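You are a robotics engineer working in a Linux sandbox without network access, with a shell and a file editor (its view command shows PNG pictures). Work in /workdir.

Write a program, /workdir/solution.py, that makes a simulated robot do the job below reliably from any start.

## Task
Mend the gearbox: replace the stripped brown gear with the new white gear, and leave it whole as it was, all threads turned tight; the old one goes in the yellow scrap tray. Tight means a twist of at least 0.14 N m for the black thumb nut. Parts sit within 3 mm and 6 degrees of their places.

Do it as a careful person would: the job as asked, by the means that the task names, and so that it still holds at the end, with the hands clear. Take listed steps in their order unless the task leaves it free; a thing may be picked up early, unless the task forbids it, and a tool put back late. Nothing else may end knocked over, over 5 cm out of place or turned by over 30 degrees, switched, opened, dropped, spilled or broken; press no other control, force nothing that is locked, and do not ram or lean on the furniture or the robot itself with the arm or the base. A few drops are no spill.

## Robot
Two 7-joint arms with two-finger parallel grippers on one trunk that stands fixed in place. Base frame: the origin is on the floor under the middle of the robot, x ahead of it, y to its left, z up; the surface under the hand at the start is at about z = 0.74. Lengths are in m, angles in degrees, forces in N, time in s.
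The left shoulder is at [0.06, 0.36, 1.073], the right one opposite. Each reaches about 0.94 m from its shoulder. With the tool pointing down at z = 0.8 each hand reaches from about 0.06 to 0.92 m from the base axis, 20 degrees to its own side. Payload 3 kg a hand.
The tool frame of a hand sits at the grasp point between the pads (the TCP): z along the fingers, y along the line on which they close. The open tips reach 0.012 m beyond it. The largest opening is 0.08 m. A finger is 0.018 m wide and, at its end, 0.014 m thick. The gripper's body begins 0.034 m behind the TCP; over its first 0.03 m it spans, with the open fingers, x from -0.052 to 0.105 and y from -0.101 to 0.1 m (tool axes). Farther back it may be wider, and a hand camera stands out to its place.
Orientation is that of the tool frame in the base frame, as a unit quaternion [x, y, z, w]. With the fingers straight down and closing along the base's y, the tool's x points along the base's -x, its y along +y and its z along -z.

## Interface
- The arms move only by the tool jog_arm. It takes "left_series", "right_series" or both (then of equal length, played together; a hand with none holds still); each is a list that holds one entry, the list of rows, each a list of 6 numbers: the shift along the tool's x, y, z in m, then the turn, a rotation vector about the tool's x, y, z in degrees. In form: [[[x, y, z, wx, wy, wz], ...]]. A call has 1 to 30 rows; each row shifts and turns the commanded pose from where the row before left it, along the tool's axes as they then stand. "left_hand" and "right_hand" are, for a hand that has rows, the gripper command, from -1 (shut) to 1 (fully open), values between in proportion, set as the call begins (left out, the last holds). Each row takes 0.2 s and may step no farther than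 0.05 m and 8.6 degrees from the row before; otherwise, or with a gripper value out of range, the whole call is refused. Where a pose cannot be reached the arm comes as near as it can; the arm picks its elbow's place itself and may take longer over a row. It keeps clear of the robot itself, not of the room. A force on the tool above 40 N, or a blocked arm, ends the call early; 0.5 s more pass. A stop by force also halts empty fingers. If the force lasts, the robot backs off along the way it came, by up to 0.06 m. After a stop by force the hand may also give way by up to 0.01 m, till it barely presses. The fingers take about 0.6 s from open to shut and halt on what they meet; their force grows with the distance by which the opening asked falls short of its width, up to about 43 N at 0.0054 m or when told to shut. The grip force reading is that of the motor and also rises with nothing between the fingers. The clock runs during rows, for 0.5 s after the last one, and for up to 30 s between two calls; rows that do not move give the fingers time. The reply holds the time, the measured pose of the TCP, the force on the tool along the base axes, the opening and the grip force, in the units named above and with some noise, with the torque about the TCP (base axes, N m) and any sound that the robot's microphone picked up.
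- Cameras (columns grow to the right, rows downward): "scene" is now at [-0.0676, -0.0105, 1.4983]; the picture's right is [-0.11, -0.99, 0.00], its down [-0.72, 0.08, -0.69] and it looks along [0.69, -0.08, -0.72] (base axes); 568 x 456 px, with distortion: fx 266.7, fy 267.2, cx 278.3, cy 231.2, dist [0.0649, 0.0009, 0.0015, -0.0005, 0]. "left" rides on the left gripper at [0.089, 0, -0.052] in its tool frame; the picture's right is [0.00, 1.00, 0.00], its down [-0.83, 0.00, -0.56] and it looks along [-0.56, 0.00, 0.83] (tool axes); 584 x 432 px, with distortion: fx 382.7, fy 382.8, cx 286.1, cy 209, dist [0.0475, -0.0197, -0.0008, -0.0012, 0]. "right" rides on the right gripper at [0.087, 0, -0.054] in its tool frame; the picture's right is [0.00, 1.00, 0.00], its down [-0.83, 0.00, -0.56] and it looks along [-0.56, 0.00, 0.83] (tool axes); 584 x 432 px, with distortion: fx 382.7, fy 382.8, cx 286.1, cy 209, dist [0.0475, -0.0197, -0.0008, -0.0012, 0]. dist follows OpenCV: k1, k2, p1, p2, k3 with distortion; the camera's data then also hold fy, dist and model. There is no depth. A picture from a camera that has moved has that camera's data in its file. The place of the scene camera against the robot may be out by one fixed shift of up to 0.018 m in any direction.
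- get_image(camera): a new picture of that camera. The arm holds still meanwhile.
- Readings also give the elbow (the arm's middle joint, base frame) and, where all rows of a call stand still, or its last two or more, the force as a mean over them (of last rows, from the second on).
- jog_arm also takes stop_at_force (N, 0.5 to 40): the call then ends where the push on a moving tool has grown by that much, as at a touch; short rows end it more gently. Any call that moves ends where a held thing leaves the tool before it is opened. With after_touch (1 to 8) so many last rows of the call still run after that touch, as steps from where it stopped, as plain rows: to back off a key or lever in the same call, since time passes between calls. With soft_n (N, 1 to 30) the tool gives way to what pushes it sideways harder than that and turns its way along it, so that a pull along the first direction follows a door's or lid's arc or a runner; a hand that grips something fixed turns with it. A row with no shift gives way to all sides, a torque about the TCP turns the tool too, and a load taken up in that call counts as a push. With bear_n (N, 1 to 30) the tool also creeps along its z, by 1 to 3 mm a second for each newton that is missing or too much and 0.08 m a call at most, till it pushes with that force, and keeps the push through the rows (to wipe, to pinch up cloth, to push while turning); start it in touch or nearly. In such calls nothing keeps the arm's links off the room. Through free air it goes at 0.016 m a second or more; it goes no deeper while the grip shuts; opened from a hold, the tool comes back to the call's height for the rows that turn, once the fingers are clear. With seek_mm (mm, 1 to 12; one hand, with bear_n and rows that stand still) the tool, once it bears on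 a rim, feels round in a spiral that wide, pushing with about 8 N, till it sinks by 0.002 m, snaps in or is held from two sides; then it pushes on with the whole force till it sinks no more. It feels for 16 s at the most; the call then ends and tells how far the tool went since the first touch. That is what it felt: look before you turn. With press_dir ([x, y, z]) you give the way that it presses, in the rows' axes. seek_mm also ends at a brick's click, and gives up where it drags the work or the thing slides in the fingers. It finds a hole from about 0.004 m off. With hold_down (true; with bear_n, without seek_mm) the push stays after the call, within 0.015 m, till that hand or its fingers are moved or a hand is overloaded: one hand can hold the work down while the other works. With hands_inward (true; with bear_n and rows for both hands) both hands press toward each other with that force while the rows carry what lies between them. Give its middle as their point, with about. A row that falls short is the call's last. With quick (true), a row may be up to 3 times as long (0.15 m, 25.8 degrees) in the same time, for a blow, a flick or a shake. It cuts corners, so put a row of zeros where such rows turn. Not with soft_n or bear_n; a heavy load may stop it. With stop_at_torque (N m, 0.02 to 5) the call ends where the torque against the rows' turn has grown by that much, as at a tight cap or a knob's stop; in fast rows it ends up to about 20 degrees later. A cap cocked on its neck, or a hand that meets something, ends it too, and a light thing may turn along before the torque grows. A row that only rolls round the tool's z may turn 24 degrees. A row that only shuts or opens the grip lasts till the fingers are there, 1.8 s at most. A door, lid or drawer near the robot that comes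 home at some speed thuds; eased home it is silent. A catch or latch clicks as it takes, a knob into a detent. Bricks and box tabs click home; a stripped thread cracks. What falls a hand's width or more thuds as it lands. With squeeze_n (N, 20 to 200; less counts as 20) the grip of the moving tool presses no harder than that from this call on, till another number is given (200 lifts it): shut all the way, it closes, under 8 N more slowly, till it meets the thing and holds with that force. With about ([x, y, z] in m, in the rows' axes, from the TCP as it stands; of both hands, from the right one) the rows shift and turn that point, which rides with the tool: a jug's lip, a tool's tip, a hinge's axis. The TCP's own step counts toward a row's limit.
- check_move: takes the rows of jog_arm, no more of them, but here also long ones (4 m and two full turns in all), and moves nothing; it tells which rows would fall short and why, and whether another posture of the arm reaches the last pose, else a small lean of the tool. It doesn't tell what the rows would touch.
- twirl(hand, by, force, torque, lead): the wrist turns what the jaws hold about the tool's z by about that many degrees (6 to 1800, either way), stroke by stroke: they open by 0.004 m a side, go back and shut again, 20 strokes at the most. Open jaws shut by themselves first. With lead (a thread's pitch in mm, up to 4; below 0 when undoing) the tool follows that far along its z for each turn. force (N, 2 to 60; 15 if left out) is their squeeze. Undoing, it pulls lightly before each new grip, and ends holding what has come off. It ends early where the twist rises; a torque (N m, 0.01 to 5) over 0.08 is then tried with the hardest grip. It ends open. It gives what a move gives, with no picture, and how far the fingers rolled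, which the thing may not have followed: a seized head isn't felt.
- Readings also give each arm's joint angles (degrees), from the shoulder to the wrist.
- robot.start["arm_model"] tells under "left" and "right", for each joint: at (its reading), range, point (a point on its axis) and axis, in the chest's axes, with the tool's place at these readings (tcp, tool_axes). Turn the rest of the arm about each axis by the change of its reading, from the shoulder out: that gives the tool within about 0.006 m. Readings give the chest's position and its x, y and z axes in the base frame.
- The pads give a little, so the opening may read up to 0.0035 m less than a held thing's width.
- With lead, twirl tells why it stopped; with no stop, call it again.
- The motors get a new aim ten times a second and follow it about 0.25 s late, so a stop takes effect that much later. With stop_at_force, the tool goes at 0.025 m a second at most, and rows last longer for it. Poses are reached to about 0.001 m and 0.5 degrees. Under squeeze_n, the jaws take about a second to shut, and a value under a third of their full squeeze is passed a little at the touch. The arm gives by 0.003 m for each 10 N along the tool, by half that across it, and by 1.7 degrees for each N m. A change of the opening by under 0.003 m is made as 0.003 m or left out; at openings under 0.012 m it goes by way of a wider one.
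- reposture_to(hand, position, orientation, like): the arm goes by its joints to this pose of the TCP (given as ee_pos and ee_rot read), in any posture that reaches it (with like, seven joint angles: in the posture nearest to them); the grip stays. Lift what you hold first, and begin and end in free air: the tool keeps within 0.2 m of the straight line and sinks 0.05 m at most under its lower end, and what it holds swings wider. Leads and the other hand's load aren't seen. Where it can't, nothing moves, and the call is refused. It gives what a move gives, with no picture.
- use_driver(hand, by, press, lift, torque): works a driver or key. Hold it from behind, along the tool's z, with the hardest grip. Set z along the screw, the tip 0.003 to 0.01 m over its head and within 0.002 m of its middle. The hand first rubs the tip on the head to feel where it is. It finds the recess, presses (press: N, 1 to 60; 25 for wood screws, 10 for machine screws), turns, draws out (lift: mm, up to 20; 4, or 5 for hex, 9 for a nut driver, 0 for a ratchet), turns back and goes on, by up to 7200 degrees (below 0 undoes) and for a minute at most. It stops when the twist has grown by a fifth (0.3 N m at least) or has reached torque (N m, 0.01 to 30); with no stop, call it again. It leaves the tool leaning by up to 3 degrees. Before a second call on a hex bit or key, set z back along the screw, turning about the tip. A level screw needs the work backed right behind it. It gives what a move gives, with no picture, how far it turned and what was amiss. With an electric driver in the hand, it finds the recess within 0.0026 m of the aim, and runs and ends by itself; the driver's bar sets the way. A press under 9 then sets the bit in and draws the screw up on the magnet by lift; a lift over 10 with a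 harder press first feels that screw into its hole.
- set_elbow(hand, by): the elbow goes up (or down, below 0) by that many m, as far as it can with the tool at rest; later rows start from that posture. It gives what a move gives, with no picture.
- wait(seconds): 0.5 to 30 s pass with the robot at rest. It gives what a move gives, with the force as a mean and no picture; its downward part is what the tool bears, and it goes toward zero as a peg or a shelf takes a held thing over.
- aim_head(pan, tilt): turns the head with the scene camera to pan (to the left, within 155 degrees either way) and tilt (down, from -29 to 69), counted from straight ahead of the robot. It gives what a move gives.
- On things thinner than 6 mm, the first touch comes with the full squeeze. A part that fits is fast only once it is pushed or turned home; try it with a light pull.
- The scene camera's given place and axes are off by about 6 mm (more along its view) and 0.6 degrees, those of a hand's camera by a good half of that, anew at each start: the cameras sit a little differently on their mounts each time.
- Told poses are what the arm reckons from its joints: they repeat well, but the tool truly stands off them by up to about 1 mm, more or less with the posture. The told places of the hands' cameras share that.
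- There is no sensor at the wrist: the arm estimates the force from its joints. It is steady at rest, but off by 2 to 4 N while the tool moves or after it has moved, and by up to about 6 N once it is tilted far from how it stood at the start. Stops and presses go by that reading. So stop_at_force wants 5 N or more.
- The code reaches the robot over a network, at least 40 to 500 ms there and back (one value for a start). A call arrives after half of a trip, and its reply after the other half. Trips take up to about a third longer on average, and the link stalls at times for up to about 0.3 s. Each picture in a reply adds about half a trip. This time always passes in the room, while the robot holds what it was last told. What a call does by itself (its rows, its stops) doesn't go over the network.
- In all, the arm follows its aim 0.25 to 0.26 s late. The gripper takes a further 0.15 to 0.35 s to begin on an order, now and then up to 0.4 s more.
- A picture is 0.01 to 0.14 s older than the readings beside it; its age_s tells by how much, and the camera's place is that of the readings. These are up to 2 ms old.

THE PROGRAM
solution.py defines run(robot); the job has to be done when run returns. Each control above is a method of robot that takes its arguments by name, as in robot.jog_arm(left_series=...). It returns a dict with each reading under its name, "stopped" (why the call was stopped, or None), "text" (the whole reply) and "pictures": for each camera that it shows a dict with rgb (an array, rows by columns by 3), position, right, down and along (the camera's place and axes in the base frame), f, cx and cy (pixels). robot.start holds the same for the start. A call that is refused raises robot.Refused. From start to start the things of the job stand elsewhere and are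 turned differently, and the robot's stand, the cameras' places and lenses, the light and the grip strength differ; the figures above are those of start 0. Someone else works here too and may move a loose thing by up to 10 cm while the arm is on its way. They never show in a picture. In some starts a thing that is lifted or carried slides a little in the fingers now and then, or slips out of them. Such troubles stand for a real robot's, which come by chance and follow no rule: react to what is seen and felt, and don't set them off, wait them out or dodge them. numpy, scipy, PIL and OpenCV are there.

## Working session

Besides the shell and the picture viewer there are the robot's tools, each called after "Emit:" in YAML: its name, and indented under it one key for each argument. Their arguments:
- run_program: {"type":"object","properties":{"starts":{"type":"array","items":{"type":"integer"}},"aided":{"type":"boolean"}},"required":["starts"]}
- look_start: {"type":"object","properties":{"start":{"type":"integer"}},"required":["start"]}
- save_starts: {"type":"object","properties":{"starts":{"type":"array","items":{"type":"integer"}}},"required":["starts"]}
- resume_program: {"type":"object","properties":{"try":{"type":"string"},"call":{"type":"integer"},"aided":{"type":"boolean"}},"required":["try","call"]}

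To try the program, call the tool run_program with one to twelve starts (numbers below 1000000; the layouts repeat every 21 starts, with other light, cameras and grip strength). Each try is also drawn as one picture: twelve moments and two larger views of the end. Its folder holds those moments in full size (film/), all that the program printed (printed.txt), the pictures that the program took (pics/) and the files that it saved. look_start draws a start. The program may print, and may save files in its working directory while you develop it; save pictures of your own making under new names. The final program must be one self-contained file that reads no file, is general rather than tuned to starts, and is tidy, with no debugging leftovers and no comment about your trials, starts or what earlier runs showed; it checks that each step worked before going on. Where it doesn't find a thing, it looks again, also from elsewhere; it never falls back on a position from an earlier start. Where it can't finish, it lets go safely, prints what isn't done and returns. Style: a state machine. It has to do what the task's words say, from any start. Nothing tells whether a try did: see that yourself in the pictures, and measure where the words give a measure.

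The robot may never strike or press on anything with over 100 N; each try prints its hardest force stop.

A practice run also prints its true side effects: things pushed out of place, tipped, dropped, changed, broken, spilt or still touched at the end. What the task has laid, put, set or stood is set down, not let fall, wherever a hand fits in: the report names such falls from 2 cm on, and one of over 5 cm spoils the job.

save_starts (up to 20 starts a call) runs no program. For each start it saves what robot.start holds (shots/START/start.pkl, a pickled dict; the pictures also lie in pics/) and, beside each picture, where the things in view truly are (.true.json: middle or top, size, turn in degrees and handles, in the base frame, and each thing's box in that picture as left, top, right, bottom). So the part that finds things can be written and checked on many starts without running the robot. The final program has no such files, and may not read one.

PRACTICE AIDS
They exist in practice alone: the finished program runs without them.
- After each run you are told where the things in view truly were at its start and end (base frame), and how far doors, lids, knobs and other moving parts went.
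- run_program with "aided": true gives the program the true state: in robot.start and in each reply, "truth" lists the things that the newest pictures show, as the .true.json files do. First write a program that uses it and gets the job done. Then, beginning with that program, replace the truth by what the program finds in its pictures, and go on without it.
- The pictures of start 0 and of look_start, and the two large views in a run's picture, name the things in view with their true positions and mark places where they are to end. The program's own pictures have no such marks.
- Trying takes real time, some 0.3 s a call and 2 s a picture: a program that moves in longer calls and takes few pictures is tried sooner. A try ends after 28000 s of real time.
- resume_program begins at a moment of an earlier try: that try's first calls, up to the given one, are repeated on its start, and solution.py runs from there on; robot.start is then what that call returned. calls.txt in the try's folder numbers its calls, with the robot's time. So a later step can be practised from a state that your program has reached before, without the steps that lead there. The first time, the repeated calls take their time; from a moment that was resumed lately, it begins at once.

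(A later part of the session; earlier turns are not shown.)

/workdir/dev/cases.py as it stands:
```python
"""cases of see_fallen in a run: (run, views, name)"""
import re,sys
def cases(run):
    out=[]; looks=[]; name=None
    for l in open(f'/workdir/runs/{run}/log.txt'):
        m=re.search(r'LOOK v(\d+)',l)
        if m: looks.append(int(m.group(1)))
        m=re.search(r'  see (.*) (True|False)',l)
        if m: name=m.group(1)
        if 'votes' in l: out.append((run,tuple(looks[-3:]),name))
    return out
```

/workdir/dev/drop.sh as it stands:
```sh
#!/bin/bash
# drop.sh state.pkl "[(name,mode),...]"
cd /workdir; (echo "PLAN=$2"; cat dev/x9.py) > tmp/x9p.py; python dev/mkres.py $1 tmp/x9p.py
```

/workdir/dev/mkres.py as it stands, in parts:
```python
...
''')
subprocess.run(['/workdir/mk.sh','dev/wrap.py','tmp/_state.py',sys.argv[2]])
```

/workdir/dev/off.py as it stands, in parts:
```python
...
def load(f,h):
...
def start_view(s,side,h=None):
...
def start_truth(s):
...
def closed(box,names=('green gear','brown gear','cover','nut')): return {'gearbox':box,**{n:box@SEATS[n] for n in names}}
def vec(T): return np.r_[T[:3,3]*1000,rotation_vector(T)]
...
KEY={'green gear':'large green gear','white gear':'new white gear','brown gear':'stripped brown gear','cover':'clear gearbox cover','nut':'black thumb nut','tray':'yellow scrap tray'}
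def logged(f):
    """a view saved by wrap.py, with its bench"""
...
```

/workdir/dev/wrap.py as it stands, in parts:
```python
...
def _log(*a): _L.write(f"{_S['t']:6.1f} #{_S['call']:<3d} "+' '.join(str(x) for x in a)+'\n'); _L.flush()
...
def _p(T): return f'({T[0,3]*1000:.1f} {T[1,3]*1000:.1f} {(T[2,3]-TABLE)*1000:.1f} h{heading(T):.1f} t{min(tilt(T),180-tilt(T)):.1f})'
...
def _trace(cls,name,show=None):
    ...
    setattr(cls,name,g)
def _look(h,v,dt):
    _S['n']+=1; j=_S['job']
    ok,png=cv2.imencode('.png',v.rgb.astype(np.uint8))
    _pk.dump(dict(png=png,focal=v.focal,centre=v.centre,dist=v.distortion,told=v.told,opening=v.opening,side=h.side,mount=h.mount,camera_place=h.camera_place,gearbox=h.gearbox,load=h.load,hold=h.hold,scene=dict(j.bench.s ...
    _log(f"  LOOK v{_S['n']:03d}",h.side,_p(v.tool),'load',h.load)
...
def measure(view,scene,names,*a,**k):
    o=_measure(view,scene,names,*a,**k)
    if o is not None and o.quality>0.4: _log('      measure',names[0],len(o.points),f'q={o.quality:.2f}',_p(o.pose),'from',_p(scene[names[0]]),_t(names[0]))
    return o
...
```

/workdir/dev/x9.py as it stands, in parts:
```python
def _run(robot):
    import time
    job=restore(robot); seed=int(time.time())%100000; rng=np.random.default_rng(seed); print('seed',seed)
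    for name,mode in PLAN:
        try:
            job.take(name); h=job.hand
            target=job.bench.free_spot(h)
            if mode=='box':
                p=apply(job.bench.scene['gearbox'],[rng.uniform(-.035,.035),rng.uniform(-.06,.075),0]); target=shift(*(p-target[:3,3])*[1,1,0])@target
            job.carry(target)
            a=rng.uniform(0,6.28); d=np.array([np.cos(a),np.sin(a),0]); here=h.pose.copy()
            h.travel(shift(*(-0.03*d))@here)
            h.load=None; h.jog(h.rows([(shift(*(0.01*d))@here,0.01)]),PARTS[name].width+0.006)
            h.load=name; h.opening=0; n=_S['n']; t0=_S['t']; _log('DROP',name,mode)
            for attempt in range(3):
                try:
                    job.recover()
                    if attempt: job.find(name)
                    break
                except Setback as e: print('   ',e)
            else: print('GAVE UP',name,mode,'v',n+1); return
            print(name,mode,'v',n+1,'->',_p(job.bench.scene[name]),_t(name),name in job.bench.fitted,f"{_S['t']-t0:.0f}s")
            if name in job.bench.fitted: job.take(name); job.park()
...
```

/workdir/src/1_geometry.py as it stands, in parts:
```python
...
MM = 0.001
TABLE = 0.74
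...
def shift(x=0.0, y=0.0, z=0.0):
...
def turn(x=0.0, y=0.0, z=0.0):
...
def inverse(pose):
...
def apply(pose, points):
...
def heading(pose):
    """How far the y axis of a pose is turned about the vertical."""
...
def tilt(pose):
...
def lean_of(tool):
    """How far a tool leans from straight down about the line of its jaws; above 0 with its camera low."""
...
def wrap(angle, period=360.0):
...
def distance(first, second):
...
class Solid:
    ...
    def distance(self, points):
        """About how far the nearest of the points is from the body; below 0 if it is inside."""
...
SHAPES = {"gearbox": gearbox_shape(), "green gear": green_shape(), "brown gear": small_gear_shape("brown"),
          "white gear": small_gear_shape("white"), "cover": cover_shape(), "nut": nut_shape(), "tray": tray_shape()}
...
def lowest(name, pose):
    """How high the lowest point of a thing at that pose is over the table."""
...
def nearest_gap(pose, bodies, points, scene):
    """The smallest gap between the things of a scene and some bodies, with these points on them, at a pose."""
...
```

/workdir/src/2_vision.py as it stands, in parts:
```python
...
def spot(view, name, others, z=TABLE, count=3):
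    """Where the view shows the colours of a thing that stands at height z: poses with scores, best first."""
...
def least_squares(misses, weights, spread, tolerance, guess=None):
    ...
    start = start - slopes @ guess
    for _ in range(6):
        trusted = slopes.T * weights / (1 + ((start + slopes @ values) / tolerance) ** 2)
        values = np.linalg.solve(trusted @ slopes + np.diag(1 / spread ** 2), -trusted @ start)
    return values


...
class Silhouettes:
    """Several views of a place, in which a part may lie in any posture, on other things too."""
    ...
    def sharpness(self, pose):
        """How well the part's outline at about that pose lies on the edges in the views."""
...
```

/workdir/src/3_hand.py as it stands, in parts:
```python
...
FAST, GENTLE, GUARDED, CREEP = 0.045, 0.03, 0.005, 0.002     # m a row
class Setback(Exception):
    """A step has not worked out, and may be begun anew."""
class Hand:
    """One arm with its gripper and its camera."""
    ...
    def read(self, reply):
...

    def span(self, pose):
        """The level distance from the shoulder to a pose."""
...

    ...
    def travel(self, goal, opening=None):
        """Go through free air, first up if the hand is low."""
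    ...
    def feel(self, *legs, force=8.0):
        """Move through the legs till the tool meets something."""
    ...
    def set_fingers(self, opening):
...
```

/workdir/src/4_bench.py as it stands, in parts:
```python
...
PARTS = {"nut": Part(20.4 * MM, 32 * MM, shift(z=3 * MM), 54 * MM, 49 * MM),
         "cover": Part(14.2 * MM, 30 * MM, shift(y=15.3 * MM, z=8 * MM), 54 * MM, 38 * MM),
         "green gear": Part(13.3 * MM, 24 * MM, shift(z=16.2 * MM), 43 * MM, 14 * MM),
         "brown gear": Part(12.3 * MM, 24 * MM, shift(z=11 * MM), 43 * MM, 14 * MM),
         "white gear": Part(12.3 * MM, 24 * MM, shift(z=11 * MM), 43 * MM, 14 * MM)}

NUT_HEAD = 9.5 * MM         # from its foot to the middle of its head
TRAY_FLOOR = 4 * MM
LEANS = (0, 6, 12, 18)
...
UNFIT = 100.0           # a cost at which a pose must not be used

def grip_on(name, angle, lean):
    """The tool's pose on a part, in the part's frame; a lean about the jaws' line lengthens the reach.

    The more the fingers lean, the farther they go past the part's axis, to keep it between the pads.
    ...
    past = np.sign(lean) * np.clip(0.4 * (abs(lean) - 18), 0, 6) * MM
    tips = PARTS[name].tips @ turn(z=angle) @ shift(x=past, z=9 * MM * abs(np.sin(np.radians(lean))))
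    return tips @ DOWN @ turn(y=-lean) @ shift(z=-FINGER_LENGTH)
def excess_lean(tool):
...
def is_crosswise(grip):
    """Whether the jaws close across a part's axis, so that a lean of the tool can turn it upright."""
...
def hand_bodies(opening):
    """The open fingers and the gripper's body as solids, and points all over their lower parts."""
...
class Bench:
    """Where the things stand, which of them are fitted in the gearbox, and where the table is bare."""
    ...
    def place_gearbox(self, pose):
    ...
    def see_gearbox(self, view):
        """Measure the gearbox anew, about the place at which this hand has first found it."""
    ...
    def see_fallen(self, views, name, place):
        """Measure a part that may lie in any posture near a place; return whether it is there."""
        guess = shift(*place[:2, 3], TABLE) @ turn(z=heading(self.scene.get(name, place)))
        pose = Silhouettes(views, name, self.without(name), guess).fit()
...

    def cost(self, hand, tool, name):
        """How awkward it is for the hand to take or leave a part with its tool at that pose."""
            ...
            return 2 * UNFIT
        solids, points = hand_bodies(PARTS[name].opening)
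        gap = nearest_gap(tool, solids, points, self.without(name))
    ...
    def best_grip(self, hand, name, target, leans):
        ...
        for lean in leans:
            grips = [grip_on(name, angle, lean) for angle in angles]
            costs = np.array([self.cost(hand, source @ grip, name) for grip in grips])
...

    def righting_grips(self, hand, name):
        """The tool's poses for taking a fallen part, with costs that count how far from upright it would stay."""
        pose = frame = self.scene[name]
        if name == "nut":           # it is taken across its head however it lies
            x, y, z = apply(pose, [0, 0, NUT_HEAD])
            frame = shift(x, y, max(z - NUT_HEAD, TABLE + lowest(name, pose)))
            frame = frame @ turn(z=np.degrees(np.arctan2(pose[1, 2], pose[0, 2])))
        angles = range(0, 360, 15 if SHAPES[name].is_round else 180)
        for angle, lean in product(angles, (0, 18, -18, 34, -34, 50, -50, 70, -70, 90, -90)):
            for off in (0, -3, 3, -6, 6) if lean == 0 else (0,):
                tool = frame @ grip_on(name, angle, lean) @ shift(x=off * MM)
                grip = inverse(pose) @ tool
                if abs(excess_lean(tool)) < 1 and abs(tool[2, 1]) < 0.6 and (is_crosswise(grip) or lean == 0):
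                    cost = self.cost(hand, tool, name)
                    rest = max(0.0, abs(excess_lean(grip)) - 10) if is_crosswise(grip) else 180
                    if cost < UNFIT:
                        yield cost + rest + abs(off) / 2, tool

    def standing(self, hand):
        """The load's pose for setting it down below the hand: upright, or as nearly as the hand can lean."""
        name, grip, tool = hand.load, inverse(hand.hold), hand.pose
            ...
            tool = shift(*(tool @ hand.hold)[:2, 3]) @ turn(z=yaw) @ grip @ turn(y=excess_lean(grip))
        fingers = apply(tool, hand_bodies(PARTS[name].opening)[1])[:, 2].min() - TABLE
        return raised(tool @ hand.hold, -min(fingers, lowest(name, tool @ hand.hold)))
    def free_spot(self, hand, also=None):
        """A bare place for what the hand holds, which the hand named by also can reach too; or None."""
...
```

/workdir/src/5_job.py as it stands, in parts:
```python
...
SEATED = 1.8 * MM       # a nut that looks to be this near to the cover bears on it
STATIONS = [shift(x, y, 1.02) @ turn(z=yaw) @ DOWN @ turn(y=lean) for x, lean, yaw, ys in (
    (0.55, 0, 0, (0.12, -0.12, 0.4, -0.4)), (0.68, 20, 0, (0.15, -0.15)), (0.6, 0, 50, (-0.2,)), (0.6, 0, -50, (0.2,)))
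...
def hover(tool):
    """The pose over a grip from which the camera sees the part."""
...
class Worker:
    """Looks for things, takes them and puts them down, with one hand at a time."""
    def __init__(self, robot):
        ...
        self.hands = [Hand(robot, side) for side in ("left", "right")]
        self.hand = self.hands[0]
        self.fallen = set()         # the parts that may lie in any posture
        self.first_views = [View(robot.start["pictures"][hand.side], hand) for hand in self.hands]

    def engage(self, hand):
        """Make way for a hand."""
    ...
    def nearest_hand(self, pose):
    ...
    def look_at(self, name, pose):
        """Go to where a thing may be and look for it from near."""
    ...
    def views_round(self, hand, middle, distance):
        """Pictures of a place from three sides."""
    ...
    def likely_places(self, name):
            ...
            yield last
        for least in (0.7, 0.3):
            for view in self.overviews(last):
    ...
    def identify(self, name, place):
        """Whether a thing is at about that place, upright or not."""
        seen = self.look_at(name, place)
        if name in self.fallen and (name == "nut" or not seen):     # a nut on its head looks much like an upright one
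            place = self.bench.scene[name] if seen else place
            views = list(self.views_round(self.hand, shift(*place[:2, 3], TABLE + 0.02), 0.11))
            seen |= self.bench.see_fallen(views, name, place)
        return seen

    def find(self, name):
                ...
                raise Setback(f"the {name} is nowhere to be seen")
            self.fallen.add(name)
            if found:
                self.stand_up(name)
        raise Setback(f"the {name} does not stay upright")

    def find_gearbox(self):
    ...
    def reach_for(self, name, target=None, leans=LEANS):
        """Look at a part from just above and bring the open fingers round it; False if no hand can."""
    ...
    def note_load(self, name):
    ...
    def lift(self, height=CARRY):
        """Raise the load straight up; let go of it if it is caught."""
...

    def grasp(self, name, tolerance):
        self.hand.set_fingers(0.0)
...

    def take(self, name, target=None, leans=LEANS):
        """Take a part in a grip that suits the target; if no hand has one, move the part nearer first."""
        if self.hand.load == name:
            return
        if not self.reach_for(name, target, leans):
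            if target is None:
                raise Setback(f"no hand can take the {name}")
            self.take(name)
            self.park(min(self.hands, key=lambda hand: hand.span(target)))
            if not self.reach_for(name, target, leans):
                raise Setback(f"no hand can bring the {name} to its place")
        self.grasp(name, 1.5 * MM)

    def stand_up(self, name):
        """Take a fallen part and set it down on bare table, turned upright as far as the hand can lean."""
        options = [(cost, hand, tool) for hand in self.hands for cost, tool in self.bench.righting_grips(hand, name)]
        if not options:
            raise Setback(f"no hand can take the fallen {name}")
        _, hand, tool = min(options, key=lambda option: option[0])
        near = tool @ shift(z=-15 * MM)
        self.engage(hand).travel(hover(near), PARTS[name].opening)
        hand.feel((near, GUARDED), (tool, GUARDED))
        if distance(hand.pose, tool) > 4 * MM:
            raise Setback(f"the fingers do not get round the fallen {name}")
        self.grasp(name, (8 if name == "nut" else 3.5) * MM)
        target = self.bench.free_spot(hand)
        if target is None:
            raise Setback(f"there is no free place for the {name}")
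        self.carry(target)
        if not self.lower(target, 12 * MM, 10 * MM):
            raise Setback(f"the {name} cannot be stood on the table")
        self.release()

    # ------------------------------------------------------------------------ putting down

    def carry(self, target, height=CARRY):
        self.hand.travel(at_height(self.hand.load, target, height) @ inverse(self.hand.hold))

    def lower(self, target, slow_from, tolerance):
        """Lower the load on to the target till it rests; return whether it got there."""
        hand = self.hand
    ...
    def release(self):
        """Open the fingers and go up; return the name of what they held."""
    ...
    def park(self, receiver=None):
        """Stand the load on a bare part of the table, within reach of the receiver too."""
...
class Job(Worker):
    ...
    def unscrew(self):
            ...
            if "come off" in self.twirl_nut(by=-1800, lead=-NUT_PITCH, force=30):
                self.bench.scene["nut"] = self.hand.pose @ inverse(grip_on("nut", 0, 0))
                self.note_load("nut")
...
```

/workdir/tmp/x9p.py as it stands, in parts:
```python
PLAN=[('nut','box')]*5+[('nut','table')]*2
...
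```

```bash
cd /workdir/dev && cat > t39.py <<'EOF'
exec(open('/workdir/dev/off.py').read())
import os
for s in sorted(int(d) for d in os.listdir('/workdir/shots')):
    T=start_truth(s); vs=[start_view(s,side) for side in ('left','right')]; out=[]
    box=shift(*T['large green gear']['centre'][:2],TABLE)
    for name,key in (('gearbox','large green gear'),('white gear',KEY['white gear']),('tray',KEY['tray'])):
        c=np.array(T[key]['centre'][:2]); G=[g for v in vs for g in spot(v,name,{} if name=='gearbox' else closed(box))]
        out.append(f"{name[:4]} {max([sc for p,sc in G if np.linalg.norm(p[:2,3]-c)<0.03],default=0):.2f}/{max([sc for p,sc in G if np.linalg.norm(p[:2,3]-c)>0.05],default=0):.2f}")
    print(s,*out,end=' | ' if s%2==0 else '\n')
EOF
(python t39.py > ../tmp/o1.txt & SRC=src_v22 python t39.py > ../tmp/o2.txt; wait); cat ../tmp/o1.txt; echo; echo OLD; head -6 ../tmp/o2.txt;  grep -E "LOOK" ../runs/022_start310/log.txt | cut -c1-100 | sed -n '30,48p'
```

```text
0 gear 0.91/0.33 whit 1.00/0.63 tray 1.00/0.20 | 1 gear 0.98/0.33 whit 1.00/0.55 tray 1.00/0.20
2 gear 0.82/0.33 whit 1.00/0.55 tray 1.00/0.20 | 3 gear 0.82/0.45 whit 0.98/0.66 tray 1.00/0.00
4 gear 0.58/0.47 whit 1.00/0.54 tray 0.95/0.00 | 5 gear 0.85/0.70 whit 0.93/0.61 tray 0.88/0.19
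6 gear 0.94/0.56 whit 0.00/0.55 tray 0.95/0.18 | 7 gear 0.71/0.65 whit 1.00/0.62 tray 0.56/0.20
8 gear 0.98/0.65 whit 1.00/0.62 tray 0.99/0.20 | 9 gear 0.90/0.40 whit 0.89/0.55 tray 1.00/0.20
10 gear 0.82/0.50 whit 1.00/0.55 tray 0.90/0.00 | 11 gear 0.74/0.33 whit 0.86/0.57 tray 0.69/0.20
12 gear 0.68/0.33 whit 1.00/0.54 tray 1.00/0.00 | 13 gear 0.83/0.65 whit 0.93/0.57 tray 1.00/0.18
14 gear 0.93/0.33 whit 1.00/0.56 tray 0.81/0.00 | 15 gear 0.74/0.32 whit 1.00/0.56 tray 1.00/0.00
16 gear 0.84/0.33 whit 0.92/0.54 tray 1.00/0.20 | 17 gear 0.57/0.33 whit 1.00/0.57 tray 0.98/0.20
18 gear 0.97/0.38 whit 1.00/0.66 tray 1.00/0.20 | 19 gear 0.65/0.33 whit 1.00/0.55 tray 1.00/0.20
20 gear 0.82/0.33 whit 1.00/0.56 tray 0.95/0.20 | 21 gear 0.90/0.33 whit 1.00/0.62 tray 1.00/0.20
22 gear 0.81/0.33 whit 1.00/0.54 tray 1.00/0.19 | 23 gear 0.63/0.50 whit 1.00/0.55 tray 1.00/0.20
24 gear 0.77/0.53 whit 1.00/0.59 tray 1.00/0.20 | 25 gear 0.83/0.58 whit 1.00/0.54 tray 0.86/0.00
26 gear 0.82/0.51 whit 1.00/0.55 tray 1.00/0.20 | 27 gear 0.98/0.46 whit 1.00/0.63 tray 0.57/0.20
28 gear 0.82/0.56 whit 1.00/0.56 tray 1.00/0.00 | 29 gear 0.39/0.65 whit 1.00/0.63 tray 1.00/0.19
30 gear 0.74/0.33 whit 1.00/0.55 tray 0.98/0.20 | 31 gear 0.85/0.52 whit 1.00/0.64 tray 1.00/0.00
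32 gear 0.96/0.54 whit 1.00/0.62 tray 1.00/0.20 | 33 gear 0.92/0.33 whit 1.00/0.54 tray 1.00/0.00
34 gear 0.97/0.61 whit 1.00/0.61 tray 1.00/0.20 | 35 gear 0.65/0.51 whit 1.00/0.55 tray 0.76/0.20
36 gear 0.38/0.32 whit 0.71/0.54 tray 0.97/0.00 | 37 gear 0.80/0.33 whit 0.82/0.55 tray 1.00/0.00
38 gear 0.85/0.33 whit 1.00/0.63 tray 1.00/0.00 | 39 gear 0.67/0.53 whit 1.00/0.54 tray 1.00/0.20

OLD
0 gear 0.91/0.33 whit 1.00/0.63 tray 1.00/0.20 | 1 gear 0.97/0.32 whit 1.00/0.55 tray 1.00/0.20
2 gear 0.82/0.33 whit 1.00/0.55 tray 0.96/0.20 | 3 gear 0.82/0.45 whit 0.98/0.66 tray 1.00/0.00
4 gear 0.57/0.47 whit 1.00/0.54 tray 0.92/0.00 | 5 gear 0.85/0.67 whit 0.93/0.61 tray 0.88/0.23
6 gear 0.93/0.56 whit 0.00/0.55 tray 0.95/0.25 | 7 gear 0.71/0.64 whit 1.00/0.59 tray 0.54/0.20
8 gear 0.98/0.65 whit 1.00/0.62 tray 0.99/0.20 | 9 gear 0.90/0.39 whit 0.89/0.55 tray 1.00/0.21
10 gear 0.82/0.50 whit 1.00/0.55 tray 0.91/0.00 | 11 gear 0.74/0.33 whit 0.86/0.57 tray 0.69/0.21
 374.2 #102   LOOK v030 left (600.4 200.0 279.9 h-49.9 t0.2) load None
 377.3 #104   LOOK v031 left (549.5 120.0 279.8 h0.1 t0.6) load None
 383.7 #107   LOOK v032 right (679.0 -149.2 278.7 h0.1 t19.9) load None
 386.1 #109   LOOK v033 right (550.6 -120.5 280.6 h-0.2 t0.4) load None
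 389.0 #111   LOOK v034 right (600.6 -198.8 280.0 h50.1 t0.3) load None
 394.2 #114   LOOK v035 left (550.2 400.1 279.1 h0.0 t0.2) load None
 398.5 #117   LOOK v036 right (550.8 -399.3 280.0 h0.1 t0.2) load None
 404.1 #120   LOOK v037 left (722.3 95.0 239.3 h0.1 t0.5) load None
 406.6 #122   LOOK v038 left (750.5 180.3 110.7 h-14.6 t0.1) load None
 409.4 #124   LOOK v039 left (679.8 149.3 280.1 h-0.1 t19.9) load None
 411.8 #126   LOOK v040 left (749.6 180.9 109.7 h-14.5 t0.2) load None
 414.8 #128   LOOK v041 left (601.0 200.5 280.2 h-50.0 t0.5) load None
 421.6 #131   LOOK v042 right (840.3 -240.4 108.1 h8.7 t0.3) load None
 428.8 #134   LOOK v043 left (550.8 119.9 278.9 h-0.1 t0.1) load None
 435.4 #137   LOOK v044 right (681.5 -151.1 278.9 h-0.3 t20.0) load None
 438.1 #139   LOOK v045 right (836.8 -224.0 110.7 h10.0 t0.1) load None
 440.6 #141   LOOK v046 right (765.4 -216.4 109.7 h11.3 t0.2) load None
 443.7 #143   LOOK v047 right (549.3 -120.4 279.6 h0.2 t0.2) load None
 446.6 #145   LOOK v048 right (600.2 -199.0 279.2 h50.3 t0.3) load None
```

```bash
cd /workdir && cat > dev/ed.py <<'EOF'
def sub(p,a,b,n=1):
    s=open(p).read(); assert s.count(a)>=1,(p,a)
    if n==1: assert s.count(a)==1,(p,a,s.count(a))
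    open(p,'w').write(s.replace(a,b))
G,V,H,B,J=['/workdir/src/'+f for f in ('1_geometry.py','2_vision.py','3_hand.py','4_bench.py','5_job.py')]
EOF
python - <<'EOF'
exec(open('dev/ed.py').read())
sub(J,'''        seen = self.look_at(name, place)
        if name in self.fallen and (name == "nut" or not seen):     # a nut on its head looks much like an upright one
            place = self.bench.scene[name] if seen else place
            views = list(self.views_round(self.hand, shift(*place[:2, 3], TABLE + 0.02), 0.11))
            seen |= self.bench.see_fallen(views, name, place)
        return seen
''','''        if name not in self.fallen:
            return self.look_at(name, place)
        if name != "nut" and self.look_at(name, place):     # a nut on its head looks much like an upright one
            return True
        views = list(self.views_round(self.nearest_hand(place), shift(*place[:2, 3], TABLE + 0.02), 0.11))
        return self.bench.see_fallen(views, name, place)
''')
sub(J,"for least in (0.7, 0.3):","for least in (TELLING[name], 0.3):")
sub(J,'''        for _ in range(6):
            found''','''        for _ in range(8):
            found''')
sub(J,'''STATIONS = [''','''TELLING = dict.fromkeys(SHAPES, 0.7) | {"nut": 0.85, "tray": 0.5}       # colour scores that look-alikes fall short of
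STATIONS = [''')
sub(B,'''        guess = shift(*place[:2, 3], TABLE) @''','''        self.see_gearbox(views[-1])
        guess = shift(*place[:2, 3], TABLE) @''')
sub('dev/wrap.py','''def _look(h,v,dt):''','''_sharp=Silhouettes.sharpness
def _sh(s,p):
    _S['quiet']=True; r=_sharp(s,p); _S['quiet']=False; return r
Silhouettes.sharpness=_sh
_trace(Silhouettes,'contrast',lambda s,r,dt,p:_log(f'      contrast {r:.2f} sharp {s.sharpness(p):.2f}',_p(p)))
def _look(h,v,dt):''')
sub('dev/wrap.py',"if o is not None and o.quality>0.4:","if o is not None and o.quality>0.4 and not _S.get('quiet'):")
EOF
python --version; ls runs/022_start30[0-5]/s_*fit_white.pkl; dev/drop.sh runs/022_start302/s_075_fit_white.pkl "[('green gear','box'),('white gear','table'),('cover','box'),('nut','box'),('green gear','box'),('nut','box'),('white gear','box')]"
```

```text
Python 3.13.15
runs/022_start300/s_074_fit_white.pkl
runs/022_start301/s_076_fit_white.pkl
runs/022_start302/s_075_fit_white.pkl
runs/022_start303/s_078_fit_white.pkl
runs/022_start304/s_076_fit_white.pkl
runs/022_start305/s_078_fit_white.pkl
1723 solution.py
```

Emit:
resume_program:
  try: "runs/022_start302"
  call: 75
  aided: true

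```text
start 302: the program ran to its end; ended at 842 s after 229 calls; force stops 0; side effects: none; picture: runs/029_start302/film.png
truly, at the start (base frame, m): new white gear middle [0.604, 0.192, 0.751], turned 132.0 degrees; large green gear middle [0.685, 0.021, 0.766], turned -90.0 degrees; clear gearbox cover middle [0.685, 0.028, 0.788], turned -90.0 degrees; black thumb nut middle [0.685, -0.022, 0.79], turned -90.0 degrees; stripped brown gear middle [0.685, 0.052, 0.765], turned -90.0 degrees; scrap top [0.683, -0.157, 0.744], turned 174.0 degrees; white block middle [0.788, 0.194, 0.752], turned -22.0 degrees; green block middle [0.793, 0.246, 0.752], turned -39.0 degrees; front carton flap middle [0.828, 0.387, 0.825], turned to 25.0 degrees (shut 180.0, open 0.0); orange block middle [0.793, 0.142, 0.752], turned -5.0 degrees; right carton flap middle [0.902, 0.306, 0.827], turned to 38.0 degrees (shut 180.0, open 0.0); red block middle [0.835, 0.25, 0.752], turned -90.0 degrees; yellow block middle [0.84, 0.198, 0.752], turned -73.0 degrees; blue block middle [0.835, 0.146, 0.752], turned -56.0 degrees; yellow scrap tray middle [0.683, -0.157, 0.751], turned 174.0 degrees; belt toggle switch middle [0.945, 0.125, 0.792], turned to 0.0 degrees (shut 0.0, open 25.0)
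truly, at the end (base frame, m): new white gear middle [0.749, 0.129, 0.752], turned -146.0 degrees; large green gear middle [0.628, 0.032, 0.752], turned 127.0 degrees; clear gearbox cover middle [0.561, -0.193, 0.75], turned -90.0 degrees; stripped brown gear middle [0.683, -0.156, 0.755], turned -112.0 degrees; scrap top [0.683, -0.157, 0.744], turned 174.0 degrees; orange block middle [0.793, 0.142, 0.752], turned -5.0 degrees; blue block middle [0.835, 0.146, 0.752], turned -56.0 degrees; white block middle [0.788, 0.194, 0.752], turned -22.0 degrees; yellow block middle [0.84, 0.198, 0.752], turned -73.0 degrees; green block middle [0.793, 0.246, 0.752], turned -39.0 degrees; red block middle [0.835, 0.25, 0.752], turned -90.0 degrees; belt speed dial middle [0.945, 0.076, 0.786], turned to 0.0 degrees (shut -120.0, open 120.0); right carton flap middle [0.902, 0.306, 0.827], turned to 38.0 degrees (shut 180.0, open 0.0); cross screwdriver middle [0.795, -0.11, 0.755], turned -82.0 degrees; front carton flap middle [0.828, 0.387, 0.825], turned to 25.0 degrees (shut 180.0, open 0.0); yellow scrap tray middle [0.683, -0.157, 0.751], turned 174.0 degrees
truly, parts that move: front carton flap turns from 180 (shut) to 0 (open) degrees: 25 at the start, 25 to 25 on the way, 25 at the end; right carton flap turns from 180 (shut) to 0 (open) degrees: 38 at the start, 38 to 38 on the way, 38 at the end; belt toggle switch turns from 0 (shut) to 25 (open) degrees: 0 at the start, 0 to 0 on the way, 0 at the end; belt speed dial turns from -120 (shut) to 120 (open) degrees: 0 at the start, 0 to 0 on the way, 0 at the end; parts scale tare button slides from 0 (shut) to 2 (open) mm: -0 at the start, -0 to -0 on the way, -0 at the end; back carton flap turns from 180 (shut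) to 0 (open) degrees: 68 at the start, 68 to 68 on the way, 68 at the end; left carton flap turns from 180 (shut) to 0 (open) degrees: -0 at the start, -0 to -0 on the way, -0 at the end
seed 24984
green gear box v 2 -> (550.9 99.0 0.4 h51.3 t0.2) TRUE(551 99 0 y-54 t0) False 54s
white gear table v 8 -> (720.4 189.9 0.2 h1.1 t0.1) TRUE(721 190 0 y132 t0) False 4s
cover box v 10 -> (560.2 -200.4 0.7 h-0.2 t0.0) TRUE(561 -193 0 y-90 t0) False 50s
nut box v 16 -> (741.4 2.6 0.1 h16.4 t0.0) TRUE(742 2 0 y126 t0) False 12s
green gear box v 20 -> (627.2 32.4 0.6 h-0.3 t0.1) TRUE(628 32 0 y127 t180) False 3s
SETBACK nut no hand can take the nut
    no hand can take the fallen white gear
    no hand can take the fallen white gear
    no hand can take the fallen white gear
GAVE UP white gear box v 22
t 840.9
```

```bash
cd /workdir && grep -E "votes|contrast|STOOD|DROP|choose|LOOK" runs/029_start302/log.txt | cut -c1-170 | head -62 | grep -v "LOOK v00" ; cd dev;  python t37.py "cases('029_start302')[:5]+cases('029_start302')[-1:]" 2>&1 | tail -7
```

```text
   0.0 #0     choose green gear 0.1 right (579.8 89.3 29.3 h40.8 t0.2) 0.2s
 354.4 #8   DROP green gear box
 369.4 #17        contrast 0.91 sharp 0.73 (700.2 -6.4 27.6 h3.2 t56.5)
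 369.4 #17        votes 0.82 green gear (700.2 -6.4 27.6 h3.2 t56.5) tilt 56 TRUE(694 1 0 y-105 t59) 4.5s
 405.6 #26    STOOD UP green gear 0.5s
 408.1 #28    choose white gear 0.0 left (603.8 190.9 23.1 h-17.3 t0.1) 0.1s
 426.9 #36  DROP white gear table
 430.4 #39    choose cover 1.0 left (559.9 -143.7 20.6 h-0.2 t0.2) 0.0s
 450.4 #47  DROP cover box
 454.0 #50    LOOK v010 left (682.1 -14.8 140.5 h-30.9 t0.1) load None
 456.9 #52    LOOK v011 left (646.9 6.2 121.9 h-31.2 t22.0) load None
 460.8 #54    LOOK v012 left (681.8 -14.5 129.9 h-91.2 t0.5) load None
 465.7 #56    LOOK v013 left (681.3 -14.7 130.1 h29.0 t0.3) load None
 465.7 #56        contrast 0.74 sharp 0.80 (636.1 -32.6 7.8 h8.3 t16.1)
 465.7 #56        votes 0.68 cover (636.1 -32.6 7.8 h8.3 t16.1) tilt 16 TRUE(632 -25 0 y-82 t16) 2.4s
 498.6 #65    STOOD UP cover 0.2s
 500.7 #67    LOOK v014 right (560.8 -199.8 140.5 h17.8 t0.6) load None
 500.7 #67    choose nut 0.3 right (579.9 9.8 16.3 h15.4 t0.2) 0.2s
 503.9 #69    LOOK v015 right (580.1 10.1 82.2 h15.4 t0.3) load None
 520.7 #75  DROP nut box
 524.4 #78    LOOK v016 right (671.3 -22.2 121.4 h28.8 t21.9) load None
 528.3 #80    LOOK v017 right (708.0 -1.4 131.0 h-31.1 t0.3) load None
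 533.1 #82    LOOK v018 right (708.4 -3.4 129.4 h88.8 t0.3) load None
 533.1 #82        contrast 0.77 sharp 0.79 (741.3 2.7 -0.1 h21.0 t0.0)
 533.1 #82        votes 0.63 nut (741.3 2.7 -0.1 h21.0 t0.0) tilt 0 TRUE(742 2 0 y126 t0) 4.2s
 533.1 #82    choose green gear 0.1 right (551.0 99.0 28.6 h43.1 t0.2) 0.1s
 541.0 #84    LOOK v019 right (550.2 98.8 81.9 h43.5 t0.5) load None
 557.8 #90  DROP green gear box
 560.9 #93    LOOK v020 right (691.5 18.0 109.6 h31.1 t0.4) load None
 560.9 #93    choose nut 108.1 right (741.4 2.6 15.1 h-12.0 t0.0) 0.2s
 560.9 #93    choose white gear 1.1 left (720.4 189.9 23.2 h-14.5 t0.1) 0.1s
 569.6 #96    LOOK v021 left (719.6 190.0 80.6 h-14.5 t0.3) load None
 585.2 #102 DROP white gear box
 588.7 #105   LOOK v022 left (693.6 69.6 110.0 h-24.8 t0.3) load None
 591.2 #107   LOOK v023 left (656.6 86.8 122.5 h-24.8 t22.1) load None
 595.1 #109   LOOK v024 left (692.9 69.6 129.6 h-84.6 t0.1) load None
 599.9 #111   LOOK v025 left (692.1 69.5 129.3 h35.4 t0.2) load None
 599.9 #111       contrast 0.19 sharp 0.58 (731.2 87.6 -4.6 h100.2 t65.8)
 599.9 #111       votes 0.26 white gear None TRUE(749 129 -14 y-146 t133) 7.6s
 610.6 #113   LOOK v026 left (654.0 69.8 240.2 h0.1 t0.1) load None
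 613.1 #115   LOOK v027 left (679.2 150.1 280.5 h-0.2 t19.9) load None
 615.8 #117   LOOK v028 left (550.0 119.5 279.6 h0.2 t0.1) load None
 619.0 #119   LOOK v029 left (600.4 199.9 280.1 h-50.2 t0.3) load None
 626.3 #122   LOOK v030 right (549.5 -120.2 279.4 h0.0 t0.2) load None
 629.0 #124   LOOK v031 right (679.9 -150.8 280.7 h-0.1 t20.1) load None
 633.4 #126   LOOK v032 right (600.3 -199.9 279.5 h50.0 t0.1) load None
 638.9 #129   LOOK v033 left (549.9 399.1 279.1 h-0.4 t0.2) load None
 643.6 #132   LOOK v034 right (550.5 -399.8 278.8 h-0.3 t0.2) load None
 649.8 #135   LOOK v035 left (653.0 69.2 239.4 h0.1 t0.1) load None
 652.2 #137   LOOK v036 left (679.7 150.1 280.6 h-0.1 t20.0) load None
 655.1 #139   LOOK v037 left (762.6 120.2 109.7 h-18.9 t0.4) load None
 657.9 #141   LOOK v038 left (722.9 132.8 122.1 h-18.9 t22.2) load None
 661.8 #143   LOOK v039 left (762.0 120.1 129.9 h-78.7 t0.2) load None
029 11 cover far 51 True votes 0.67 contrast 0.74 sharp 0.80 err [ 0.1 -0.4 -0.1] tilt 15 16 2.8s
029 3 green gear far 16 True votes 0.82 contrast 0.91 sharp 0.73 err [-0.   0.1  0.2] tilt 57 59 4.7s
029 16 nut far 34 True votes 0.63 contrast 0.76 sharp 0.77 err [-0.7  0.7 -0.5] tilt 0 0 3.9s
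029 23 white gear far 82 False votes 0.27 contrast 0.18 sharp 0.36 err [-18.  -51.6  -8.4] tilt 77 133 7.1s
029 38 white gear far 16 True votes 0.29 contrast 0.77 sharp 0.68 err [ 0.6 -0.6  0.7] tilt 135 133 6.2s
029 76 white gear far 15 True votes 0.28 contrast 0.77 sharp 0.66 err [ 0.5 -0.3  0.4] tilt 133 133 6.6s
```

View /workdir/tmp/a.png

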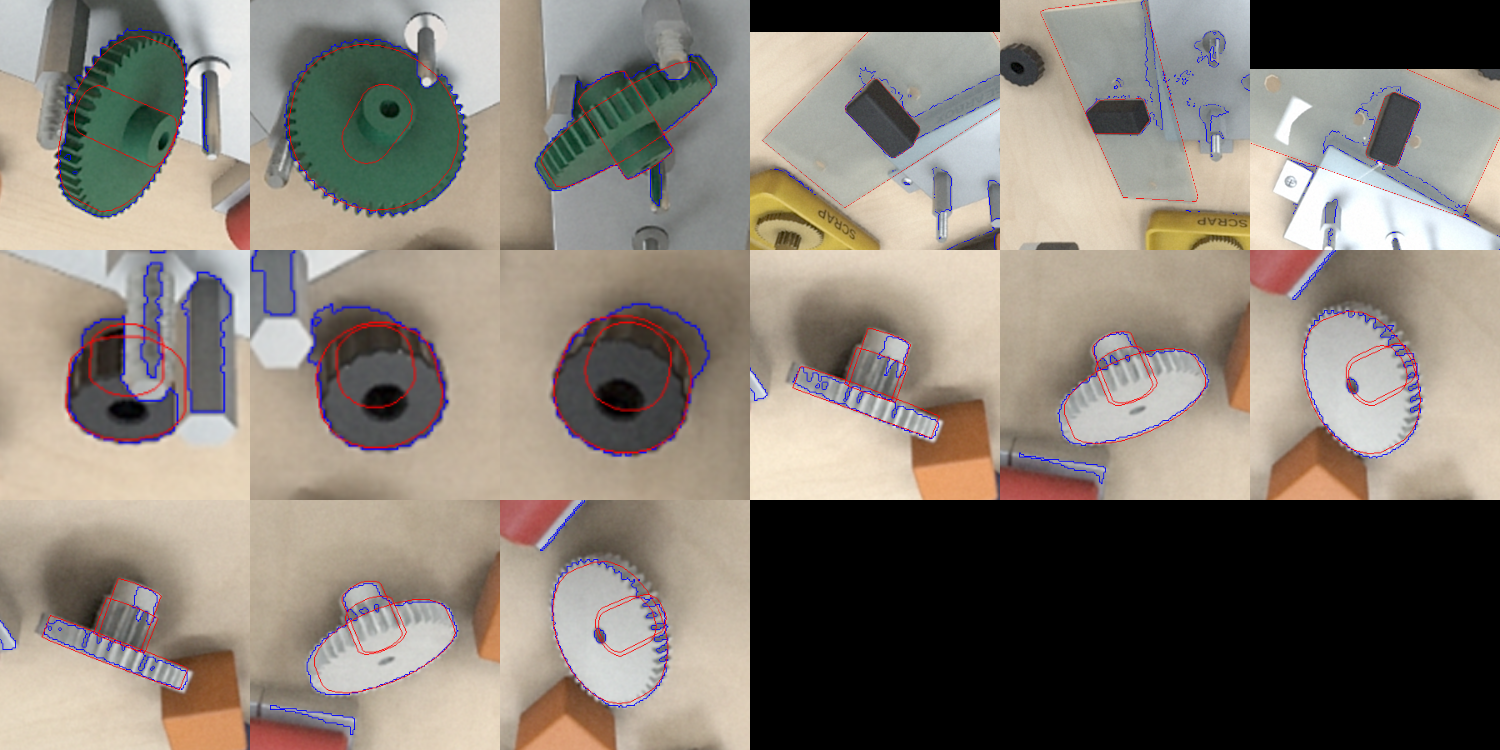

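```bash
cd /workdir && python - <<'EOF'
exec(open('dev/ed.py').read())
sub(B,'''NUT_HEAD = 9.5 * MM         # from its foot to the middle of its head
''','''# How far over its foot a round part is widest, and the opening that goes round it there.
RIMS = {"nut": (9.5 * MM, 32 * MM), "green gear": (12 * MM, 60 * MM),
        "brown gear": (3 * MM, 56 * MM), "white gear": (3 * MM, 56 * MM)}

''')
sub(B,'''def grip_on(name, angle, lean):
    """The tool's pose on a part, in the part's frame; a lean about the jaws' line lengthens the reach.
''','''def grip_at(tips, angle=0, lean=0):
    """The tool's pose with the fingertips at a place on a part; a lean about the jaws' line lengthens the reach.
''')
sub(B,"tips = PARTS[name].tips @ turn(z=angle)","tips = tips @ turn(z=angle)")
sub(B,"grips = [grip_on(name, angle, lean) for","grips = [grip_at(PARTS[name].tips, angle, lean) for")
sub(J,'inverse(grip_on("nut", 0, 0))','inverse(grip_at(PARTS["nut"].tips))')
sub(B,"def cost(self, hand, tool, name):","def cost(self, hand, tool, name, opening=None):")
sub(B,"solids, points = hand_bodies(PARTS[name].opening)","solids, points = hand_bodies(opening or hand.opening_for(name))")
sub(B,"fingers = apply(tool, hand_bodies(PARTS[name].opening)[1])","fingers = apply(tool, hand_bodies(hand.opening_for(name))[1])")
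sub(H,'''    def span(self, pose):''','''    def opening_for(self, name):
        """How far the fingers open to get round a part, or off it if they hold it."""
        return max(PARTS[name].opening, round(self.opening + 10 * MM, 3) if name == self.load else 0.0)

    def span(self, pose):''')
s=open(B).read(); i=s.index("    def righting_grips"); j=s.index("    def standing")
s=s[:i]+'''    def righting_grips(self, hand, name):
        """The ways to take a fallen part: a cost that counts how askew it would stay, the tool's pose and the opening."""
        pose = self.scene[name]
        holds = [(pose @ PARTS[name].tips, PARTS[name].opening)]
        if name in RIMS:
            x, y, z = apply(pose, [0, 0, RIMS[name][0]])
            z = max(z - 6.5 * MM, TABLE + lowest(name, pose) + 3 * MM)
            holds.append((shift(x, y, z) @ turn(z=np.degrees(np.arctan2(pose[1, 2], pose[0, 2]))), RIMS[name][1]))
        angles = range(0, 360, 15 if SHAPES[name].is_round else 180)
        ways = [(side * size, 0) for side in (-1, 1) for size in (18, 34, 50)] + [(0, off) for off in range(-6, 7, 3)]
        for (tips, opening), angle, (lean, off) in product(holds, angles, ways):
            tool = grip_at(tips, angle, lean) @ shift(x=off * MM)
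            grip = inverse(pose) @ tool
            if abs(excess_lean(tool)) < 1 and abs(tool[2, 1]) < 0.6 and (is_crosswise(grip) or lean == 0):
                cost = self.cost(hand, tool, name, opening)
                askew = max(0.0, abs(excess_lean(grip)) - 10) if is_crosswise(grip) else 180
                if cost < UNFIT:
                    yield cost + askew + abs(off) / 2 + 100 * opening, tool, opening

'''+s[j:]
open(B,'w').write(s)
s=open(J).read(); i=s.index("    def grasp(self"); j=s.index("    # ------------------------------------------------------------------------ putting down")
s=s[:i]+'''    def take(self, name, target=None, leans=LEANS):
        """Take a part in a grip that suits the target; if no hand has one, move it to a better place first."""
        if self.hand.load == name:
            return
        if not self.reach_for(name, target, leans):
            if target is None:
                self.stand_up(name)
            else:
                self.take(name)
                self.park(min(self.hands, key=lambda hand: hand.span(target)))
            if not self.reach_for(name, target, leans):
                raise Setback(f"no hand has a fit grip on the {name}")
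        self.hand.set_fingers(0.0)
        if abs(self.hand.opening - PARTS[name].width) > 1.5 * MM:
            self.hand.set_fingers(PARTS[name].opening)
            raise Setback(f"the fingers have not closed on the {name}")
        self.note_load(name)
        self.lift()

    def stand_up(self, name):
        """Take a fallen or hemmed-in part and set it down on bare table, as upright as the hand can turn it."""
        options = [(*way, hand) for hand in self.hands for way in self.bench.righting_grips(hand, name)]
        if not options:
            raise Setback(f"no hand can take the {name} where it lies")
        _, tool, opening, hand = min(options, key=lambda option: option[0])
        near = tool @ shift(z=-15 * MM)
        self.fallen.add(name)
        self.engage(hand).travel(hover(near), opening)
        hand.feel((near, GUARDED), (tool, GUARDED))
        if distance(hand.pose, tool) > 4 * MM:
            raise Setback(f"the fingers do not get round the {name} where it lies")
        hand.set_fingers(0.0)
        self.note_load(name)
        self.lift()
        target = self.bench.free_spot(hand)
        if target is None:
            raise Setback(f"there is no free place for the {name}")
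        self.carry(target)
        if not self.lower(target, 12 * MM, 10 * MM):
            raise Setback(f"the {name} cannot be stood on the table")
        self.release()

'''+s[j:]
open(J,'w').write(s)
sub(J,'''        hand = self.hand
        name, hand.load = hand.load, None
        self.bench.place(name, hand.pose @ hand.hold)
        hand.set_fingers(PARTS[name].opening)
''','''        hand, name = self.hand, self.hand.load
        opening, hand.load = hand.opening_for(name), None
        self.bench.place(name, hand.pose @ hand.hold)
        hand.set_fingers(opening)
''')
sub(J,'''            self.fallen.add(name)
            if found:
                self.stand_up(name)
''','''            if found:
                self.stand_up(name)
            self.fallen.add(name)
''')
EOF
grep -n "grip_on\|NUT_HEAD" src/*.py dev/x9.py
cat > dev/t40.py <<'EOF'
exec(open('/workdir/dev/off.py').read())
# run, view (with the scene after the fit), name, state pickle
run,n,name,st=sys.argv[1:5]
d=pickle.load(open(st,'rb')); b=Bench(); b.__dict__.update(d['bench']); hands=[]
for h in d['hands']:
    k=Hand.__new__(Hand); k.__dict__.update(h); k.load=None; hands.append(k)
v=logged(f'/workdir/runs/{run}/v{int(n):03d}.pkl'); b.scene=v.bench.scene; b.fitted=v.bench.fitted
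print(vec(b.scene[name]),tilt(b.scene[name]))
t0=time.time(); O=sorted([(*w,h) for h in hands for w in b.righting_grips(h,name)],key=lambda o:o[0]); print(len(O),time.time()-t0)
for c,tool,op,h in O[:6]: print(round(c,1),h.side,op,(tool[:3,3]*1000).round(),round(heading(tool)),round(lean_of(tool)),is_crosswise(inverse(b.scene[name])@tool))
EOF
ls runs/029_start302/s_*; S=$(ls runs/029_start302/s_* | tail -1); python dev/t40.py 029_start302 75 "white gear" $S;  python dev/t40.py 029_start302 21 nut $S; python dev/t40.py 027_start300 47 nut $(ls runs/027_start300/s_* | tail -1)
```

```text
runs/029_start302/s_008_recover.pkl
runs/029_start302/s_036_recover.pkl
runs/029_start302/s_047_recover.pkl
runs/029_start302/s_075_recover.pkl
runs/029_start302/s_090_recover.pkl
runs/029_start302/s_093_recover.pkl
runs/029_start302/s_102_recover.pkl
runs/029_start302/s_145_recover.pkl
runs/029_start302/s_187_recover.pkl
[ 754.92  122.63  760.2   -42.22 -129.99  -30.06] 133.1533439916784
55 0.1040186882019043
89.9 left 0.056 [749. 129. 764.] -48 0 True
186.1 left 0.056 [753. 124. 764.] 27 0 False
186.3 left 0.056 [753. 124. 764.] 42 0 False
186.4 left 0.056 [753. 124. 764.] 57 0 False
186.6 left 0.056 [753. 124. 764.] 72 0 False
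186.7 left 0.056 [753. 124. 764.] -108 0 False
[741.43   2.6  740.1    0.01  -0.01  16.45] 0.019141942955413938
0 0.5342278480529785
[ 572.55 -136.99  750.43 -101.18   -0.95   80.55] 90.0
11 0.22157526016235352
187.4 left 0.032 [ 565. -128.  756.] -82 0 False
187.6 right 0.032 [ 565. -128.  756.] 98 0 False
187.6 left 0.032 [ 565. -131.  756.] -82 0 False
187.8 right 0.032 [ 565. -131.  756.] 98 0 False
187.9 left 0.032 [ 564. -125.  756.] -82 0 False
188.1 right 0.032 [ 565. -128.  756.] -82 0 False
```

```bash
cd /workdir && python - <<'EOF'
exec(open('dev/ed.py').read())
sub(B,'''        ways = [(side * size, 0) for side in (-1, 1) for size in (18, 34, 50)] + [(0, off) for off in range(-6, 7, 3)]
        for (tips, opening), angle, (lean, off) in product(holds, angles, ways):
            tool = grip_at(tips, angle, lean) @ shift(x=off * MM)
            grip = inverse(pose) @ tool
            if abs(excess_lean(tool)) < 1 and abs(tool[2, 1]) < 0.6 and (is_crosswise(grip) or lean == 0):
                cost = self.cost(hand, tool, name, opening)
                askew = max(0.0, abs(excess_lean(grip)) - 10) if is_crosswise(grip) else 180
                if cost < UNFIT:
                    yield cost + askew + abs(off) / 2 + 100 * opening, tool, opening
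''','''        ways = [*product((0, 18, -18, 34, -34, 50, -50), [0], [0]), *product((0, 10, -10), (0, 6, -6), (0, 4))]
        for (tips, opening), angle, (lean, aside, back) in product(holds, angles, ways):
            tool = grip_at(tips, angle, lean) @ shift(x=aside * MM, z=-back * MM)
            grip = inverse(pose) @ tool
            if abs(excess_lean(tool)) < 1 and abs(tool[2, 1]) < 0.6:
                cost = self.cost(hand, tool, name, opening)
                askew = max(0.0, abs(excess_lean(grip)) - 10) if is_crosswise(grip) else 180 + abs(lean)
                if cost < UNFIT:
                    yield cost + askew + abs(aside) + back + 100 * opening, tool, opening
''')
EOF
cat > dev/t41.py <<'EOF'
exec(open('/workdir/dev/off.py').read())
class FR:
    def __init__(s,n): s.start=pickle.load(open(f'/workdir/shots/{n}/start.pkl','rb'))
def scan(s,cover):
    T=start_truth(s); w=Worker(FR(s)); b=w.bench
    b.place_gearbox(shift(*T['large green gear']['centre'][:2],TABLE))
    if not cover: del b.scene['cover']
    out=[f"start {s} cover {cover} box {T['large green gear']['centre'][:2]}"]
    for x in (-85,-65,-45,-20,0,20,45,65,85):
        row=''
        for y in range(-115,135,20):
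            p=b.scene['gearbox']@shift(x*MM,y*MM); b.scene['nut']=p
            if nearest_gap(p,SHAPES['nut'].bodies,SHAPES['nut'].corners,{'gearbox':b.scene['gearbox']})<0 or (abs(x)<40 and -70<y<85): row+=' '; continue
            row+='.' if any(next(b.righting_grips(h,'nut'),None) for h in w.hands) else 'X'
        out.append(row)
    return out
from multiprocessing import Pool
with Pool(2) as P: R=P.starmap(scan,[(s,c) for s in (0,1,2,12) for c in (True,False)])
for r in R: print(r[0])
for i in range(1,10): print(' | '.join(r[i] for r in R))
EOF
export OMP_NUM_THREADS=1 OPENBLAS_NUM_THREADS=1; time python dev/t41.py
```

```text
start 0 cover True box [0.735, 0.021]
start 0 cover False box [0.735, 0.021]
start 1 cover True box [0.785, 0.071]
start 1 cover False box [0.785, 0.071]
start 2 cover True box [0.735, -0.029]
start 2 cover False box [0.735, -0.029]
start 12 cover True box [0.785, 0.021]
start 12 cover False box [0.785, 0.021]
............. | ............. | ............. | ............. | ............. | ............. | ............. | .............
............. | ............. | ............. | ............. | ............. | ............. | ............. | .............
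............. | ............. | ............. | ............. | ............. | ............. | ............. | .............
...       ... | ...       ... | ...       ... | ...       ... | ...       ... | ...       ... | ...       ... | ...       ...
...       ... | ...       ... | ...       ... | ...       ... | ...       ... | ...       ... | ...       ... | ...       ...
...       ... | ...       ... | ...       ... | ...       ... | ...       ... | ...       ... | ...       ... | ...       ...
...XXXXX  ... | ...XXXXX  ... | ..XXXXXX  ... | ..XXXXXX  ... | ....XXXX  ... | ....XXXX  ... | ..XXXXXX  ... | ..XXXXXX  ...
...XXXXX  ... | ....XX..  ... | ..XXXXXX  ... | ..XXXXXX  ... | ....XXXX  ... | .....XX.  ... | ...XXXXX  X.. | ...XXXXX  X..
....XXXXXX... | ....XXX...... | .XXXXXXXXXX.. | .XXXXXXXXXX.. | ....XXXXXX... | ....XXXXX.... | ..XXXXXXXXX.. | ..XXXXXXXXX..
real	0m28.172s
user	0m55.062s
sys	0m0.094s
```

```bash
cd /workdir && sed -i 's/(0, 6, -6), (0, 4))\]/(0, 6, -6), (0, 7))]/' src/4_bench.py && python - <<'EOF'
s=open('/workdir/dev/x9.py').read()
s=s.replace("rng.uniform(-.035,.035)","rng.uniform(-.045,.015)").replace("else: print('GAVE UP',name,mode,'v',n+1); return","else: print('GAVE UP',name,mode,'v',n+1); PLAN[:]=[p if p[0]!=name else (None,None) for p in PLAN]; continue")
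s=s.replace("        try:\n            job.take","        if name is None: continue\n        try:\n            job.take").replace("for attempt in range(3)","for attempt in range(2)")
open('/workdir/dev/x9.py','w').write(s)
EOF
dev/drop.sh runs/022_start303/s_078_fit_white.pkl "[('white gear','box'),('nut','box'),('green gear','box'),('cover','box'),('brown gear','box')]*3"
```

```text
1733 solution.py
```

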